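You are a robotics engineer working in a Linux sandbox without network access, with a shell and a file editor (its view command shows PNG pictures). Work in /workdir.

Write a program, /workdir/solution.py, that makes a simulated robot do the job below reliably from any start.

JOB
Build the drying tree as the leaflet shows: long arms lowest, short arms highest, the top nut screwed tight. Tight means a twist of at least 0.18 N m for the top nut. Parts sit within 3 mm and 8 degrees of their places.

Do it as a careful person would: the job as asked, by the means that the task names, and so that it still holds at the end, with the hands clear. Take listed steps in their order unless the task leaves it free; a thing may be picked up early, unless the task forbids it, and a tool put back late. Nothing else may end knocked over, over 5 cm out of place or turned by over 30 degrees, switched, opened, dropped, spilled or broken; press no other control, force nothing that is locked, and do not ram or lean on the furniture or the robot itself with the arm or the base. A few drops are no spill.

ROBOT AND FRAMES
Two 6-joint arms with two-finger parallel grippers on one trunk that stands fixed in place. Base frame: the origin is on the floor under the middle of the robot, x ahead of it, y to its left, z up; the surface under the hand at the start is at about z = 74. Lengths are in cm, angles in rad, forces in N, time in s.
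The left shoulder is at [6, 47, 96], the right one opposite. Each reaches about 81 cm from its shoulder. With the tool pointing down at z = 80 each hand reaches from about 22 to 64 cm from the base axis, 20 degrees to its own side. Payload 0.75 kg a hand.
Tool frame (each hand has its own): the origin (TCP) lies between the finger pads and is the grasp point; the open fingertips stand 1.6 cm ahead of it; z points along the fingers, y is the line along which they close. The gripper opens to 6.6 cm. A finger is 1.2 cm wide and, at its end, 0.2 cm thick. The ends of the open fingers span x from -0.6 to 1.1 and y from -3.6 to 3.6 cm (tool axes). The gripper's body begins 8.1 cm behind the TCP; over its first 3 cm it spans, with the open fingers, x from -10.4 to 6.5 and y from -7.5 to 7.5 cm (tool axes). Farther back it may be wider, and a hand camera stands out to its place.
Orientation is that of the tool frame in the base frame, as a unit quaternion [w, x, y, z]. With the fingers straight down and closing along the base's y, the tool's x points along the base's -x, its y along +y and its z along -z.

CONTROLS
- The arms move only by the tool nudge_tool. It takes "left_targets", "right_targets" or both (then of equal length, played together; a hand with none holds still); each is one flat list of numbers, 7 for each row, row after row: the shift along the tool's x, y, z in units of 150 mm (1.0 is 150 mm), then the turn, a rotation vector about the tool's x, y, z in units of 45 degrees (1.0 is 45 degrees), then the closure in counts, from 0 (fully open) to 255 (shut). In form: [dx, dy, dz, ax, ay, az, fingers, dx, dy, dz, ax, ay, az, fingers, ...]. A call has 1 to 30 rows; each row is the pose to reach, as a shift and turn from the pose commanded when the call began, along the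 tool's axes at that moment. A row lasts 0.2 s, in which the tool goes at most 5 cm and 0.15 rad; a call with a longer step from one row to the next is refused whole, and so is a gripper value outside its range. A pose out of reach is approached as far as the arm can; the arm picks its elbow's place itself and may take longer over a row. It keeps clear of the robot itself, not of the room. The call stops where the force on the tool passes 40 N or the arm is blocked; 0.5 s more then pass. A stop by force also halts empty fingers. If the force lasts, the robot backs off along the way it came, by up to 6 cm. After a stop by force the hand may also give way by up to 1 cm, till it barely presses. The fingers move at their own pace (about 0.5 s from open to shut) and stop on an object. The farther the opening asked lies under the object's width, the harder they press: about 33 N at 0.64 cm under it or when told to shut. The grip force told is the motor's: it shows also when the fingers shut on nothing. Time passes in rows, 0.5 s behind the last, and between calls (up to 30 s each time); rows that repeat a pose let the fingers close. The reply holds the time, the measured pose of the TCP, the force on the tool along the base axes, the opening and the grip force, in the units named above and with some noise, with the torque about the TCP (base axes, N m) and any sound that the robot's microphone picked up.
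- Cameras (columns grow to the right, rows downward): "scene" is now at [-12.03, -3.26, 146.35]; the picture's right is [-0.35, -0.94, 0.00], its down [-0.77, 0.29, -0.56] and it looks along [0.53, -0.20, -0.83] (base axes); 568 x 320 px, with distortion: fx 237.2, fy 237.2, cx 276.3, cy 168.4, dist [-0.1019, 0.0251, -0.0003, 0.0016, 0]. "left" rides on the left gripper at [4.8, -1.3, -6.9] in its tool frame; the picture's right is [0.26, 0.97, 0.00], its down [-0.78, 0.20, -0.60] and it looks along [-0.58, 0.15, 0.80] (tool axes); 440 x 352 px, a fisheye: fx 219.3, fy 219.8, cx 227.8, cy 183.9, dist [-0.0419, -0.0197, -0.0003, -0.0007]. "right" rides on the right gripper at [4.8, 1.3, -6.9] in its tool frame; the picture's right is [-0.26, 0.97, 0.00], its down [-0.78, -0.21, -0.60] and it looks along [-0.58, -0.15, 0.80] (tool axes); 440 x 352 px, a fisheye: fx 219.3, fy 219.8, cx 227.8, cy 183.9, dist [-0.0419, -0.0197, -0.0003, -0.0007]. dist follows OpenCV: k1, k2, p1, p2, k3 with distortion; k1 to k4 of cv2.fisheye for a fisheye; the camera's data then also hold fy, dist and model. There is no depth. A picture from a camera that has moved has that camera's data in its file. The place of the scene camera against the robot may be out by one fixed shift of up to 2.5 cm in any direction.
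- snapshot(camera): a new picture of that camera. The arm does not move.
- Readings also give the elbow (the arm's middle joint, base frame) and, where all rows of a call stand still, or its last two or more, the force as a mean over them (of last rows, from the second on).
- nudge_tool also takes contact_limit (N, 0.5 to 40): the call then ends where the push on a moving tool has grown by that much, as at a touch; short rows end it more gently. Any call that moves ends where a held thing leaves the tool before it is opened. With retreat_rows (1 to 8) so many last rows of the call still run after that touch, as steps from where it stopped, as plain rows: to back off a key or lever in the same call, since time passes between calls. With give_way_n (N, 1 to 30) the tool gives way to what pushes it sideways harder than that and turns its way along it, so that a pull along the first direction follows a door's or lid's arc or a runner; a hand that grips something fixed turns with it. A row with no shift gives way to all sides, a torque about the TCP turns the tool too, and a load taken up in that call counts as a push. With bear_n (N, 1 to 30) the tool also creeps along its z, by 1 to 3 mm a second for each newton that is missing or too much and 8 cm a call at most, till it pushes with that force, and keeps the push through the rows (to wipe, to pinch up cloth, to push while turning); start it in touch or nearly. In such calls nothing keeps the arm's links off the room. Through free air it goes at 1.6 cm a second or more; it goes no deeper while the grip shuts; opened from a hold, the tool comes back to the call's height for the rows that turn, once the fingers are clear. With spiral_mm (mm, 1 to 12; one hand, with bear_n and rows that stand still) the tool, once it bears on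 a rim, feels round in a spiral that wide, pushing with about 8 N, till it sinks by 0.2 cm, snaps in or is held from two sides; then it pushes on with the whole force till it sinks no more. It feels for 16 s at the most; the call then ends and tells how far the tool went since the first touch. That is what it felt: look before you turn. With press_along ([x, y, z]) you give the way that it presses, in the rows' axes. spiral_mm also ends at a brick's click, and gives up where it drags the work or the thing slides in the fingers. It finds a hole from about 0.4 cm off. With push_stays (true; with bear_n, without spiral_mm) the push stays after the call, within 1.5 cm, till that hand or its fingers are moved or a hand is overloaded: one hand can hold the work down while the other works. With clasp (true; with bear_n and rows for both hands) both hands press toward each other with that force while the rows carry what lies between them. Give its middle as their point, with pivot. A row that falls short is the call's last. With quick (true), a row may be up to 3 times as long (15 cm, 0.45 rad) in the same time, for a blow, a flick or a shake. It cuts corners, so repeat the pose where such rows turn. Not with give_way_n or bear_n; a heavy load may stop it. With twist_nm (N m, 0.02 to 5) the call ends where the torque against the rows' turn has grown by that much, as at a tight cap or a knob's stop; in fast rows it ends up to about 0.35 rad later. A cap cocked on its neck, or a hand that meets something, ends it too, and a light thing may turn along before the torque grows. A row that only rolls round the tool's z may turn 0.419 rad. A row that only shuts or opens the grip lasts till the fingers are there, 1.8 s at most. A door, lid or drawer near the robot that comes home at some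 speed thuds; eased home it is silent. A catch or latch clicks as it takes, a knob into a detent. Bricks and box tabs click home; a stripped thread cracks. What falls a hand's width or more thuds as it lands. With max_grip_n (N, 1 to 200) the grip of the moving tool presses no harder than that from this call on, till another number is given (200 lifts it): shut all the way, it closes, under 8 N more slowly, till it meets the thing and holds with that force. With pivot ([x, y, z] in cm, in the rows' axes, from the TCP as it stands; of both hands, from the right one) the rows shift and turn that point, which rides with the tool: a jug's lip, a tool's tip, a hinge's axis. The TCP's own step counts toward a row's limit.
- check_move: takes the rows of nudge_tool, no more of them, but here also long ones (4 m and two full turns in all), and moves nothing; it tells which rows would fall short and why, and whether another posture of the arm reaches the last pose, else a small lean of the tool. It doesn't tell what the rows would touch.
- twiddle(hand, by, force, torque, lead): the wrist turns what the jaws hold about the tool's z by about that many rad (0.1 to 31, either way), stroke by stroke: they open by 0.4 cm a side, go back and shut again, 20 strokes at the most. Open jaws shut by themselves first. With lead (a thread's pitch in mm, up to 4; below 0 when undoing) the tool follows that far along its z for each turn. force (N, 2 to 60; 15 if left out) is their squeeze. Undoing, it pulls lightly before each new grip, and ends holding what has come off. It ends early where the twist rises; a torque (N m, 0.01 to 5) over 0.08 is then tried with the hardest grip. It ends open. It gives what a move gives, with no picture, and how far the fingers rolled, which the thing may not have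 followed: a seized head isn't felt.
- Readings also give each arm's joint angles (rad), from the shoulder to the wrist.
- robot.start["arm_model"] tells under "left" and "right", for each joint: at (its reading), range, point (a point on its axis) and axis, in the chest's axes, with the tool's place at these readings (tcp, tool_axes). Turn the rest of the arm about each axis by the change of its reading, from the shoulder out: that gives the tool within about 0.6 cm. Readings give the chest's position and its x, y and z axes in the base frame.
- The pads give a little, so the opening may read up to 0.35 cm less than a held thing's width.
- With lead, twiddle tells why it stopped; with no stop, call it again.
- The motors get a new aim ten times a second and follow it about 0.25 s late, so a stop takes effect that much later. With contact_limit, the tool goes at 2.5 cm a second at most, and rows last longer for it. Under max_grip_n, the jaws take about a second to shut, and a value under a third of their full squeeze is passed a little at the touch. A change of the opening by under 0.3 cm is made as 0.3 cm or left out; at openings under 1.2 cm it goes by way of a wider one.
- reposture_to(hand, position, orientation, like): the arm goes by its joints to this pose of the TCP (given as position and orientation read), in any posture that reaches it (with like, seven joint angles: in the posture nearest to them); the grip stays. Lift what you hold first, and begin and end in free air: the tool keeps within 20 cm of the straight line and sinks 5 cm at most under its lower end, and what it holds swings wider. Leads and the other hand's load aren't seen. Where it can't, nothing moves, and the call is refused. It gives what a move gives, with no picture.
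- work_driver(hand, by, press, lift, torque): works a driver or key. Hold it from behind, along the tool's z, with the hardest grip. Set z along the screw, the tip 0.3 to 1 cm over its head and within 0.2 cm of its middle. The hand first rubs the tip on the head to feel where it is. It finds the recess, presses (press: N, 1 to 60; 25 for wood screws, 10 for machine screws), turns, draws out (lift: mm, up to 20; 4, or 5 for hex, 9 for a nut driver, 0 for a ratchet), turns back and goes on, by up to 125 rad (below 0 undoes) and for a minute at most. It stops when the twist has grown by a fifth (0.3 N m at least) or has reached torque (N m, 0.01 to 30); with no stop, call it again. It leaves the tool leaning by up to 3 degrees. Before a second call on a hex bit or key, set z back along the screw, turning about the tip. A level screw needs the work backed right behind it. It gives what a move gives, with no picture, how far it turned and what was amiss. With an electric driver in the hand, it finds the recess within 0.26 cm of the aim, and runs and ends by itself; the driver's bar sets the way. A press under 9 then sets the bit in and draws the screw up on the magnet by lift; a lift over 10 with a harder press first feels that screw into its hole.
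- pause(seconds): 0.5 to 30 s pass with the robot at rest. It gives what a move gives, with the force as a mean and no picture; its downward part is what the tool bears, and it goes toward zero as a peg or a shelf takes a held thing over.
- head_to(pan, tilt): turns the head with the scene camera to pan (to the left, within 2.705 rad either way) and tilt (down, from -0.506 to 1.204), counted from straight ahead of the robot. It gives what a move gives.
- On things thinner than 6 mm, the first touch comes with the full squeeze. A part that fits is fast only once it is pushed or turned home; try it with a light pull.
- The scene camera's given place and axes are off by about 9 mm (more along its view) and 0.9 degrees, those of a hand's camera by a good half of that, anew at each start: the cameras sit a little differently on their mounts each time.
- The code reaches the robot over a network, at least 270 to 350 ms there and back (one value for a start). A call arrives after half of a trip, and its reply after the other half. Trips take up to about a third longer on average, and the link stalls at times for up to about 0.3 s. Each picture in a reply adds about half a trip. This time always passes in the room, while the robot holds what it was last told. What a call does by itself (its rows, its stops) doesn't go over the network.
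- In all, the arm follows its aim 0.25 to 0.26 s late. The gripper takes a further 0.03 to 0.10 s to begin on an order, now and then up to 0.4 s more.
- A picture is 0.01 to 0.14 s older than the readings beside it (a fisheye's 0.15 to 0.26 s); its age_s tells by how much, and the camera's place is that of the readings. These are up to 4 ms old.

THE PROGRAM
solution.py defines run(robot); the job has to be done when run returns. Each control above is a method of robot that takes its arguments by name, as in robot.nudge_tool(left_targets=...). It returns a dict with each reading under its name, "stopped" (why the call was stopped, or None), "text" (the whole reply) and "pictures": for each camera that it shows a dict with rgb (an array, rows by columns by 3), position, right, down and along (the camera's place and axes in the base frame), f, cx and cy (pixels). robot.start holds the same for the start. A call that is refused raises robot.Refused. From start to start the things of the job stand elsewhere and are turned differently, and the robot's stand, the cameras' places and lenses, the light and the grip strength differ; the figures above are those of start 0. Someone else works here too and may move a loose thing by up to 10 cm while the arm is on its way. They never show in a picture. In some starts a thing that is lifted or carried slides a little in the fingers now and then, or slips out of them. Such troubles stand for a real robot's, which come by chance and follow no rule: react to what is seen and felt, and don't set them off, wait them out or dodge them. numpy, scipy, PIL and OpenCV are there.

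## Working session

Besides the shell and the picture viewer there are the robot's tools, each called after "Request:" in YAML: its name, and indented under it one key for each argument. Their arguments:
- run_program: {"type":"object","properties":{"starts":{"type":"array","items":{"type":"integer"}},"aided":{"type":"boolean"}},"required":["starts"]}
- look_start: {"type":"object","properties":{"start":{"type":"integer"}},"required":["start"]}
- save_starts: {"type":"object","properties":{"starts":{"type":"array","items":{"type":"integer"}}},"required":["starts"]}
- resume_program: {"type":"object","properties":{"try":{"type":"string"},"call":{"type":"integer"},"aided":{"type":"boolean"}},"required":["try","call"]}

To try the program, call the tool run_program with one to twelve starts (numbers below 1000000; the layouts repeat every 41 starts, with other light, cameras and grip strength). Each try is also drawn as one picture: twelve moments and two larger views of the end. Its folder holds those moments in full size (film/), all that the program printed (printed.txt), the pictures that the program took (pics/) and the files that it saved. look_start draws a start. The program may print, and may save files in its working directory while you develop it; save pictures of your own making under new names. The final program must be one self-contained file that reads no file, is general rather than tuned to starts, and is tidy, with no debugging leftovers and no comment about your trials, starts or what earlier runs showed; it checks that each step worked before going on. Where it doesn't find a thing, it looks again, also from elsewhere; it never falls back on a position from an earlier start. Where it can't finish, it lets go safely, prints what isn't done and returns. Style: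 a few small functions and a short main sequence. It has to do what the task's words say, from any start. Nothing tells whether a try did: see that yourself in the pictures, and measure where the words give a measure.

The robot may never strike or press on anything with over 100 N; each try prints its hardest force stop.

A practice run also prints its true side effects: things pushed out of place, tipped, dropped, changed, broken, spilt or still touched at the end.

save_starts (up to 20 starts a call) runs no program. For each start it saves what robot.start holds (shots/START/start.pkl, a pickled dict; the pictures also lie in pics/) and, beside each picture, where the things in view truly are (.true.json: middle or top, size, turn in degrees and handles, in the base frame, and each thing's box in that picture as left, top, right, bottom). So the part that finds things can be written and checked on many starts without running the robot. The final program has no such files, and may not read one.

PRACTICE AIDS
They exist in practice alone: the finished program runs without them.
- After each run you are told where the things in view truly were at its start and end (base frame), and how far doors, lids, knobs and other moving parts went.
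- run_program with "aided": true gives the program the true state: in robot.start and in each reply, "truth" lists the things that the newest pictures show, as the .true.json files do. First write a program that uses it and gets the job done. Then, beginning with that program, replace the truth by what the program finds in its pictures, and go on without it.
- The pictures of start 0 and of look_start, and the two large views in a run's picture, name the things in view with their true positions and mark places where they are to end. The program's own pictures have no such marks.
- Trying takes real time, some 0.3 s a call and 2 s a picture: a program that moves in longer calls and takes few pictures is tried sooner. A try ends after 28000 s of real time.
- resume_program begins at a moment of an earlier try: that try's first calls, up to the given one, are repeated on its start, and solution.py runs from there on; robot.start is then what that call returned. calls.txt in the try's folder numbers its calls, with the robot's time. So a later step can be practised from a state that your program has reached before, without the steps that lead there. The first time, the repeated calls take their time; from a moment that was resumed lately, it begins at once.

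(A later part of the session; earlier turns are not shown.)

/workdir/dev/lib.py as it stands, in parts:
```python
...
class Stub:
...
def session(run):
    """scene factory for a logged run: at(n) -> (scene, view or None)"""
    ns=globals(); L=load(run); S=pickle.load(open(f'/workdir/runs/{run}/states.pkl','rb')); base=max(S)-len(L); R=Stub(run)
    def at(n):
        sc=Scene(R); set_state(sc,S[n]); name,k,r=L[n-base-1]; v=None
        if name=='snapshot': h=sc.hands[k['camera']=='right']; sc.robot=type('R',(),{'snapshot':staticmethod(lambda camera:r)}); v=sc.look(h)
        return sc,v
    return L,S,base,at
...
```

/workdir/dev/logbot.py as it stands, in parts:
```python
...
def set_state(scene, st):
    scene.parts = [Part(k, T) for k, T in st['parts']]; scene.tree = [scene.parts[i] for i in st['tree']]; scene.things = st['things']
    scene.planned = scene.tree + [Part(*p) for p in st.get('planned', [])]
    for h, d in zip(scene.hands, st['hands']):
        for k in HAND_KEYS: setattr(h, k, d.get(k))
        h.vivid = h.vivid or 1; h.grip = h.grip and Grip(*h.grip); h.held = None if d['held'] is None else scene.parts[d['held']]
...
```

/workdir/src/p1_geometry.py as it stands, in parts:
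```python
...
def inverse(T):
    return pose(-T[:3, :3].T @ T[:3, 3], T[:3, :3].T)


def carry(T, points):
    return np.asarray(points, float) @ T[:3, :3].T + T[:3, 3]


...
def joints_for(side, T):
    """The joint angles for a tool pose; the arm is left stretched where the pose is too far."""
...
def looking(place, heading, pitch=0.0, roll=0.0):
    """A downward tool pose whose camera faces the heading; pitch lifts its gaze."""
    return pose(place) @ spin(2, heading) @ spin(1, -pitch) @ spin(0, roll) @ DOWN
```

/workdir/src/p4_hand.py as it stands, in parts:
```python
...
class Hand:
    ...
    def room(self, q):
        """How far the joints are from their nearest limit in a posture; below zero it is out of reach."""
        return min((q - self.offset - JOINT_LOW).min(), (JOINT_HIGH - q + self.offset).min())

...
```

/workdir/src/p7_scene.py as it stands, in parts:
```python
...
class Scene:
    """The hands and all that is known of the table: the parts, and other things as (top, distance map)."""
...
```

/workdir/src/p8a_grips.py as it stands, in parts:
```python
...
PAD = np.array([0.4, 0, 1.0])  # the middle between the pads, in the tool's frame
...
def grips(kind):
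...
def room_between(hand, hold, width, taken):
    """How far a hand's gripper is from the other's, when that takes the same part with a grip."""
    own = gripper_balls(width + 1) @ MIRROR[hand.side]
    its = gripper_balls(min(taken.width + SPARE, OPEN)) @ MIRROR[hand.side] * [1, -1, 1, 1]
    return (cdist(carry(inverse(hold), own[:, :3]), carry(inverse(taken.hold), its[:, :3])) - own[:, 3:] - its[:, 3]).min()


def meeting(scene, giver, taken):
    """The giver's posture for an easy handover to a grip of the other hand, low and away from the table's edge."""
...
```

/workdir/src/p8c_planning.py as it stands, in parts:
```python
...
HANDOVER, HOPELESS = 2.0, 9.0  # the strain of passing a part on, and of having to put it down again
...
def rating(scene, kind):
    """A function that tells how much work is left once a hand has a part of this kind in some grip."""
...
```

```bash
cd /workdir; cat > tmp/w6.py <<'E'
exec(open('/workdir/dev/lib.py').read())
for run,n in (('033_start0',1045),('033_start0',1066)):
    L,S,base,at=session(run); sc=Scene(Stub(run)); set_state(sc,S[n]); h=sc.holder; kind=h.held.kind
    work=partial(rating(sc,kind),h.fellow); W=sorted((g for g in grips(kind) if work(g)<HOPELESS),key=work)
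    W=[g for g in W if room_between(h,h.hold,h.width,g)>.8]; print(len(W),carry(inverse(h.hold),PAD),inverse(h.hold)[:3,2],inverse(h.hold)[:3,0])
    ch=np.random.default_rng(0); Ts=[]
    while len(Ts)<3000:
        T=looking(ch.uniform((28,-30,82),(58,30,112)),ch.uniform(-np.pi,np.pi),*ch.normal(0,.6,2))
        if h.fellow.room(joints_for(h.fellow.side,T))>.12: Ts.append(T)
    for g in W[:40:3]:
        ok=[T[2,2] for T in Ts if h.room(joints_for(h.side,T@g.hold@inverse(h.hold)))>.12]
        t=time.time(); m=meeting(sc,h,g)
        print(round(work(g),1),carry(inverse(g.hold),PAD),inverse(g.hold)[:3,2],inverse(g.hold)[:3,0],round(room_between(h,h.hold,h.width,g),1),len(ok),sum(np.array(ok)<-.7),m is not None,round(time.time()-t,1))
E
python3 tmp/w6.py; grep -h -A3 "  take " runs/033*/trace.txt | grep -E "  take |taken" | sed -E 's/.*take ([a-z ]+)@.* (w[0-9.]+) .*/\1 \2/; s/.*taken.* w /= /' | paste -sd' ' | sed -E 's/([a-z]+ w[0-9.]+) = ([0-9.]+)/\n\1 \2\n/g' | grep -E "^[a-z]+ w[0-9.]+ [0-9.]+$" | sort | uniq -c | paste -sd' ' | tr -s ' '
```

```text
16 [8.69 0.29 0.6 ] [-0.01 -1.    0.  ] [ 1.   -0.01  0.  ]
2.3 [ 5.5  -0.25  0.6 ] [-0.39  0.92 -0.  ] [-0.92 -0.39  0.  ] 1.4 186 54 False 0.7
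2.3 [ 5.5  -0.25  0.6 ] [-0.39  0.92 -0.  ] [ 0.92  0.39 -0.  ] 1.4 196 40 False 0.7
2.3 [ 5.5  -0.    0.35] [0.39 0.   0.92] [ 0.92  0.   -0.39] 0.9 354 206 False 0.8
2.3 [ 5.5  -0.25  0.6 ] [-0.56  0.83 -0.  ] [-0.83 -0.56  0.  ] 1.1 225 91 False 0.7
2.3 [ 5.5  -0.    0.35] [0.56 0.   0.83] [-0.83  0.    0.56] 1.2 364 212 False 0.9
2.3 [ 5.5  -0.    0.35] [0.56 0.   0.83] [ 0.83  0.   -0.56] 1.2 344 196 False 0.8
40 [3.03 0.28 0.6 ] [ 0.01 -1.    0.  ] [-1.   -0.01  0.  ]
2.3 [ 5.5  -0.25  0.6 ] [-0.39  0.92 -0.  ] [-0.92 -0.39  0.  ] 1.1 153 32 False 0.6
2.3 [ 5.5  -0.25  0.6 ] [-0.72  0.7   0.  ] [ 0.7   0.72 -0.  ] 1.1 193 56 False 0.7
2.3 [ 5.5  -0.    0.35] [-0.72  0.    0.7 ] [-0.7  -0.   -0.72] 0.8 373 221 False 0.8
2.3 [ 5.5  -0.25  0.6 ] [-0.56  0.83 -0.  ] [-0.83 -0.56  0.  ] 1.1 166 46 False 0.7
2.3 [ 5.5  -0.25  0.6 ] [-0.56  0.83  0.  ] [ 0.83  0.56 -0.  ] 1.1 175 38 False 0.7
2.3 [ 5.5  -0.    0.35] [-0.72 -0.    0.7 ] [0.7  0.   0.72] 0.8 362 216 False 0.9
2.3 [ 8.8  -0.25  0.6 ] [-0.2   0.98 -0.  ] [-0.98 -0.2   0.  ] 4.1 130 8 False 0.6
2.3 [ 8.8  -0.25  0.6 ] [-0.72  0.7  -0.  ] [-0.7  -0.72  0.  ] 4.1 182 56 False 0.7
2.3 [ 8.8  -0.25  0.6 ] [-0.39  0.92 -0.  ] [ 0.92  0.39 -0.  ] 4.1 140 12 False 0.6
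2.3 [ 8.8  -0.25  0.6 ] [ 0.2   0.98 -0.  ] [ 0.98 -0.2  -0.  ] 3.8 151 34 False 0.6
2.3 [ 8.8  -0.    0.35] [-0.2   0.    0.98] [-0.98 -0.   -0.2 ] 2.4 389 240 False 0.9
2.3 [ 8.8  -0.    0.35] [-0.72  0.    0.7 ] [-0.7  -0.   -0.72] 3.8 380 224 False 0.8
2.3 [ 8.8  -0.    0.35] [-0.39  0.    0.92] [0.92 0.   0.39] 3.1 360 209 False 0.8
2.3 [ 8.8  -0.    0.35] [0.2  0.   0.98] [ 0.98  0.   -0.2 ] 1.0 358 229 True 0.9
 1 arm w1.2 0.96 35 arm w1.2 1.07 47 arm w1.2 1.08 17 arm w1.2 1.09 54 arm w1.2 1.1 10 arm w1.2 1.11 11 arm w1.2 1.12 2 arm w1.2 1.16 1 dish w3.6 3.44 1 dish w3.6 3.45 1 dish w3.6 3.47 2 dish w3.6 3.48 1 dish w3.6 3.5 1 dish w3.6 3.51 1 dish w3.6 3.52 1 foot w2.6 2.49 2 foot w2.6 2.52 2 foot w2.6 2.54 6 foot w2.6 2.55 3 foot w2.6 2.56 4 foot w2.6 2.58 1 hub w5.9 5.76 4 hub w5.9 5.77 2 hub w5.9 5.78 4 hub w5.9 5.8 2 hub w5.9 5.81 5 hub w5.9 5.82 3 hub w5.9 5.83 1 hub w5.9 5.84 1 hub w5.9 5.85 1 hub w5.9 5.86 1 nut w3.2 3.17 1 nut w3.2 3.2 1 nut w3.2 3.22 1 nut w3.2 3.23 1 nut w3.2 3.24 2 nut w3.2 3.25 1 nut w3.2 3.26 1 post w1.2 1.07 5 post w1.2 1.08 2 post w1.2 1.09 9 post w1.2 1.1 5 post w1.2 1.11 2 post w1.2 1.12
```

```bash
cd /workdir && wc -l src/*.py && cat src/p1_geometry.py src/p2_shapes.py
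```

```text
  135 src/p1_geometry.py
  120 src/p2_shapes.py
  232 src/p3_vision.py
  178 src/p4_hand.py
   90 src/p5_calibrate.py
  189 src/p6_find.py
  281 src/p7_scene.py
  112 src/p8a_grips.py
  267 src/p8b_handling.py
  281 src/p8c_planning.py
   81 src/p9_main.py
 1966 total
"""Builds the drying tree: foot, dish, three storeys (post, hub, four arms) and the top nut.

Lengths are in cm and angles in rad. A pose is a 4x4 matrix in the base frame. Every part is found
by fitting its edges in the hand cameras' pictures; every move is checked against all known parts.
"""
import itertools
from collections import Counter
from contextlib import suppress
from copy import copy
from functools import cache, cached_property, partial

import cv2
import numpy as np
from scipy import ndimage
from scipy.linalg import block_diag
from scipy.optimize import least_squares
from scipy.spatial.distance import cdist

TABLE = 74.0


class Trouble(Exception):
    """A step did not work."""


class NoWay(Trouble):
    """A move was not begun, as things stand in its way."""


class Lost(Trouble):
    """A part is not where it was thought to be."""

    def __init__(self, part, why):
        super().__init__(f"the {part.kind} {why}")
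        self.part = part


class Dropped(Lost):
    """A part has left the jaws."""


# ------------------------------------------------------------------ poses and the arms' geometry

def pose(place=(0, 0, 0), turn=(0, 0, 0)):
    """The pose with this place and this rotation (a vector or a matrix)."""
    T = np.eye(4)
    T[:3, 3] = place
    T[:3, :3] = turn if np.ndim(turn) == 2 else cv2.Rodrigues(np.array(turn, float))[0]
    return T


def spin(axis, angle):
    """A turn about the x (0), y (1) or z (2) axis."""
    T, i, j = np.eye(4), (axis + 1) % 3, (axis + 2) % 3
    T[i, i] = T[j, j] = np.cos(angle)
    T[j, i] = np.sin(angle)
    T[i, j] = -T[j, i]
    return T


def inverse(T):
    return pose(-T[:3, :3].T @ T[:3, 3], T[:3, :3].T)


def carry(T, points):
    return np.asarray(points, float) @ T[:3, :3].T + T[:3, 3]


def screw(T):
    """A pose as six numbers: its place and its rotation vector."""
    return np.r_[T[:3, 3], cv2.Rodrigues(T[:3, :3].copy())[0].ravel()]


def unscrew(x):
    return pose(x[:3], x[3:6])


def gap(A, B):
    """The shift and the turn, along the base axes, that lead from pose A to pose B."""
    return screw(pose(B[:3, 3] - A[:3, 3], B[:3, :3] @ A[:3, :3].T))


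def raised(T, height):
    return pose((0, 0, height)) @ T


def length(v):
    return np.linalg.norm(v, axis=-1)


def unit(v):
    return v / (length(v)[..., None] + 1e-12)


DOWN = spin(1, np.pi)
MIRROR = {"right": np.eye(4), "left": np.diag([1.0, -1, 1, 1])}
SHOULDER, UPPER_ARM, FOREARM, HAND = pose((6, -47, 96)), pose((6, 0, 30)), pose((0, 0, 30)), pose((0, 0, 20))
JOINT_LOW = np.array([-1.6, -1.2, 0.4, -2.8, 0.3, -3.0])
JOINT_HIGH = np.array([2.2, 1.21, 2.95, 2.8, 2.15, 3.0])


def links(side, q):
    """The poses of the elbow, the wrist and the tool at the joint angles q."""
    elbow = SHOULDER @ spin(2, q[0]) @ spin(1, q[1]) @ UPPER_ARM
    wrist = elbow @ spin(1, q[2]) @ FOREARM
    tool = wrist @ spin(2, q[3]) @ spin(1, q[4]) @ spin(2, q[5]) @ HAND
    return [MIRROR[side] @ T @ MIRROR[side] for T in (elbow, wrist, tool)]


def tool_at(side, q):
    return links(side, q)[2]


def joints_for(side, T):
    """The joint angles for a tool pose; the arm is left stretched where the pose is too far."""
    T = MIRROR[side] @ T @ MIRROR[side]
    wrist = T[:3, 3] - HAND[2, 3] * T[:3, 2] - SHOULDER[:3, 3]
    upper, fore, crank = length(UPPER_ARM[:3, 3]), FOREARM[2, 3], np.arctan2(UPPER_ARM[0, 3], UPPER_ARM[2, 3])
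    bend = np.arccos(np.clip((wrist @ wrist - upper ** 2 - fore ** 2) / (2 * upper * fore), -1, 1))
    waist = np.arctan2(wrist[1], wrist[0])
    lean = np.arctan2(length(wrist[:2]), wrist[2]) - np.arctan2(fore * np.sin(bend), upper + fore * np.cos(bend))
    M = (spin(2, waist) @ spin(1, lean + bend)).T @ T
    return np.array([waist, lean - crank, bend + crank, np.arctan2(M[1, 2], M[0, 2]),
                     np.arccos(np.clip(M[2, 2], -1, 1)), np.arctan2(M[2, 1], -M[2, 0])])


def jacobian(side, q, held=np.eye(4)):
    """How a pose that rides with the tool moves with each joint (6 x 6, base axes)."""
    T = tool_at(side, q) @ held
    return np.array([gap(T, tool_at(side, q + step) @ held) for step in np.eye(6) * 1e-4]).T / 1e-4


def looking(place, heading, pitch=0.0, roll=0.0):
    """A downward tool pose whose camera faces the heading; pitch lifts its gaze."""
    return pose(place) @ spin(2, heading) @ spin(1, -pitch) @ spin(0, roll) @ DOWN


# ------------------------------------------------------------------ the shapes of the parts

def ring(radius, corners=32):
    angles = (np.arange(corners) + 0.5) * 2 * np.pi / corners
    return np.c_[np.cos(angles), np.sin(angles)] * radius / np.cos(np.pi / corners)


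def square(long, wide=None, middle=(0, 0)):
    return np.array([[1, 1], [-1, 1], [-1, -1], [1, -1]]) * [long / 2, (wide or long) / 2] + middle


def layer(height, outline):
    return np.c_[outline, np.full(len(outline), height)]


UP = np.array([0.0, 0, 1])
SLABS = np.array([spin(2, k * np.pi / 8)[:3, 0] for k in range(8)] + [UP])


class Shape:
    """Convex solids, each a stack of (height, outline), and the rims of hollows in the first one.

    A solid's bulk is where its slabs cross. Its edges are sampled: place, direction and the two faces.
    The samples of a long edge weigh less, as they err alike. Each solid's edges may be eased with a radius.
    """

    def __init__(self, colour, solids, hollows=(), turns=4, eased=(0, 0, 0)):
        self.colour, self.turns = colour, turns
        solids = [[layer(*level) for level in solid] for solid in solids]
        spans = [np.vstack(solid) @ SLABS.T for solid in solids]
        self.low, self.high = np.array([s.min(0) for s in spans]), np.array([s.max(0) for s in spans])
        edges = [(*edge, k) for k, solid in enumerate(solids) for edge in self.edges_of(solid)]
        for rim in (layer(*hollow) for hollow in hollows):
            edges += [(a, b, UP, unit(np.cross(UP, b - a)), False, 0) for a, b in zip(rim, np.roll(rim, -1, 0))]
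        samples = [(a + (b - a) * (i + 0.5) / n, unit(b - a), 15 / (15 + n), *rest) for a, b, *rest in edges
                   for n in [max(1, round(length(b - a) / 0.25))] for i in range(n)]
        self.points, self.along, self.weight, self.face, self.next_face, self.rounded, self.solid = map(np.array, zip(*samples))
        self.eased = np.array(eased)[self.solid, None]
        self.middle = (self.points.min(0) + self.points.max(0)) / 2
        self.inner = np.array([np.vstack(solid).mean(0) for solid in solids])
        self.skin = self.points[np.unique(np.round(self.points / 0.9), axis=0, return_index=True)[1]]

    @staticmethod
    def edges_of(layers):
        sides = [unit(np.cross(np.roll(a, -1, 0) - a, b - a)) for a, b in zip(layers, layers[1:])]
        caps = np.tile(UP, (len(layers[0]), 1))
        for corners, below, above in zip(layers, [-caps] + sides, sides + [caps]):
            yield from zip(corners, np.roll(corners, -1, 0), below, above, (below * above).sum(1) > 0.6)
        for a, b, side in zip(layers, layers[1:], sides):
            yield from zip(a, b, np.roll(side, 1, 0), side, itertools.repeat(len(a) > 8))


def column(outline, bottom, top):
    return [(bottom, outline), (top, outline)]


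def arm_shape(long):
    """Its origin is where the peg leaves the bar; the bar runs along x."""
    return Shape("wood", [column(square(long, 1.2, (long / 2 - 0.6, 0)), 0, 1.2),
                          [(-1.8, square(0.55))] + column(square(0.9), -1.55, 0),
                          column(square(0.98, 0.94, (long - 1.1, 0)), 1.2, 2.1)], turns=1, eased=(0.09, 0, 0.09))


HOLES = [spin(2, k * np.pi / 2) @ pose((2.06, 0, 2.0)) for k in range(4)]
SHAPES = {
    "foot": Shape("dark", [column(ring(8, 64), 0, 0.9) + [(1.2, ring(7.7, 64))], column(ring(1.3), 1.2, 3.0), column(square(1.2), 3.0, 5.8)]),
    "dish": Shape("green", [[(0, ring(6.6, 64)), (1.4, ring(7.1, 64))]],
                  [(1.4, ring(6.4, 64)), (1.7, ring(1.8)), (1.7, ring(1.35))], turns=0),
    "post": Shape("pale", [column(ring(1.3), 0, 7.5), column(square(1.2), 7.5, 12.3)], eased=(0, 0.06)),
    "top post": Shape("metal", [column(ring(1.3), 0, 7.5), column(square(1.16), 7.5, 9.55), column(ring(0.4, 16), 9.55, 10.9)]),
    "hub": Shape("green", [column(ring(2.95, 8), 0, 2.0)],
                 [(2.0, square(1.24))] + [(2.0, square(0.93, 0.93, hole[:2, 3])) for hole in HOLES]),
    "nut": Shape("green", [column(ring(1.15), 0, 1.95), column(ring(1.7), 1.95, 3.15) + [(3.7, ring(1.2))]], turns=0),
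    "long arm": arm_shape(18.6), "medium arm": arm_shape(15.6), "short arm": arm_shape(12.6),
}
ARMS = ["long arm", "medium arm", "short arm"]
ORDER = ["foot", "dish", "post", "hub", *["long arm"] * 4, "post", "hub", *["medium arm"] * 4,
         "top post", "hub", *["short arm"] * 4, "nut"]


class Part:
    def __init__(self, kind, T):
        self.kind, self.shape, self.T = kind, SHAPES[kind], T

    @property
    def middle(self):
        return carry(self.T, self.shape.middle)

    @property
    def skin(self):
        return carry(self.T, self.shape.skin)


class Bulk:
    """The space that some parts take up."""

    def __init__(self, parts):
        self.axes, self.low, self.high = np.zeros((0, 9, 3)), np.zeros((0, 9)), np.zeros((0, 9))
        for part in parts:
            axes = SLABS @ part.T[:3, :3].T
            self.axes = np.r_[self.axes, [axes] * len(part.shape.low)]
            self.low = np.r_[self.low, part.shape.low + axes @ part.T[:3, 3]]
            self.high = np.r_[self.high, part.shape.high + axes @ part.T[:3, 3]]

    def across(self, points):
        return (points @ self.axes.reshape(-1, 3).T).reshape(len(points), *self.low.shape)

    def distance(self, points):
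        """How far at least each point is from the nearest solid; below zero it is inside."""
        at = self.across(points)
        return np.maximum(self.low - at, at - self.high).max(2).min(1, initial=99)

    def hides(self, points, eye, margin):
        """Which solid, grown by the margin, stands between which point and the eye."""
        at = self.across(points)
        way = self.across(eye[None]) - at + 1e-9
        first, second = (self.low - margin - at) / way, (self.high + margin - at) / way
        return np.minimum(first, second).max(2).clip(0) < np.maximum(first, second).min(2).clip(None, 1)
```

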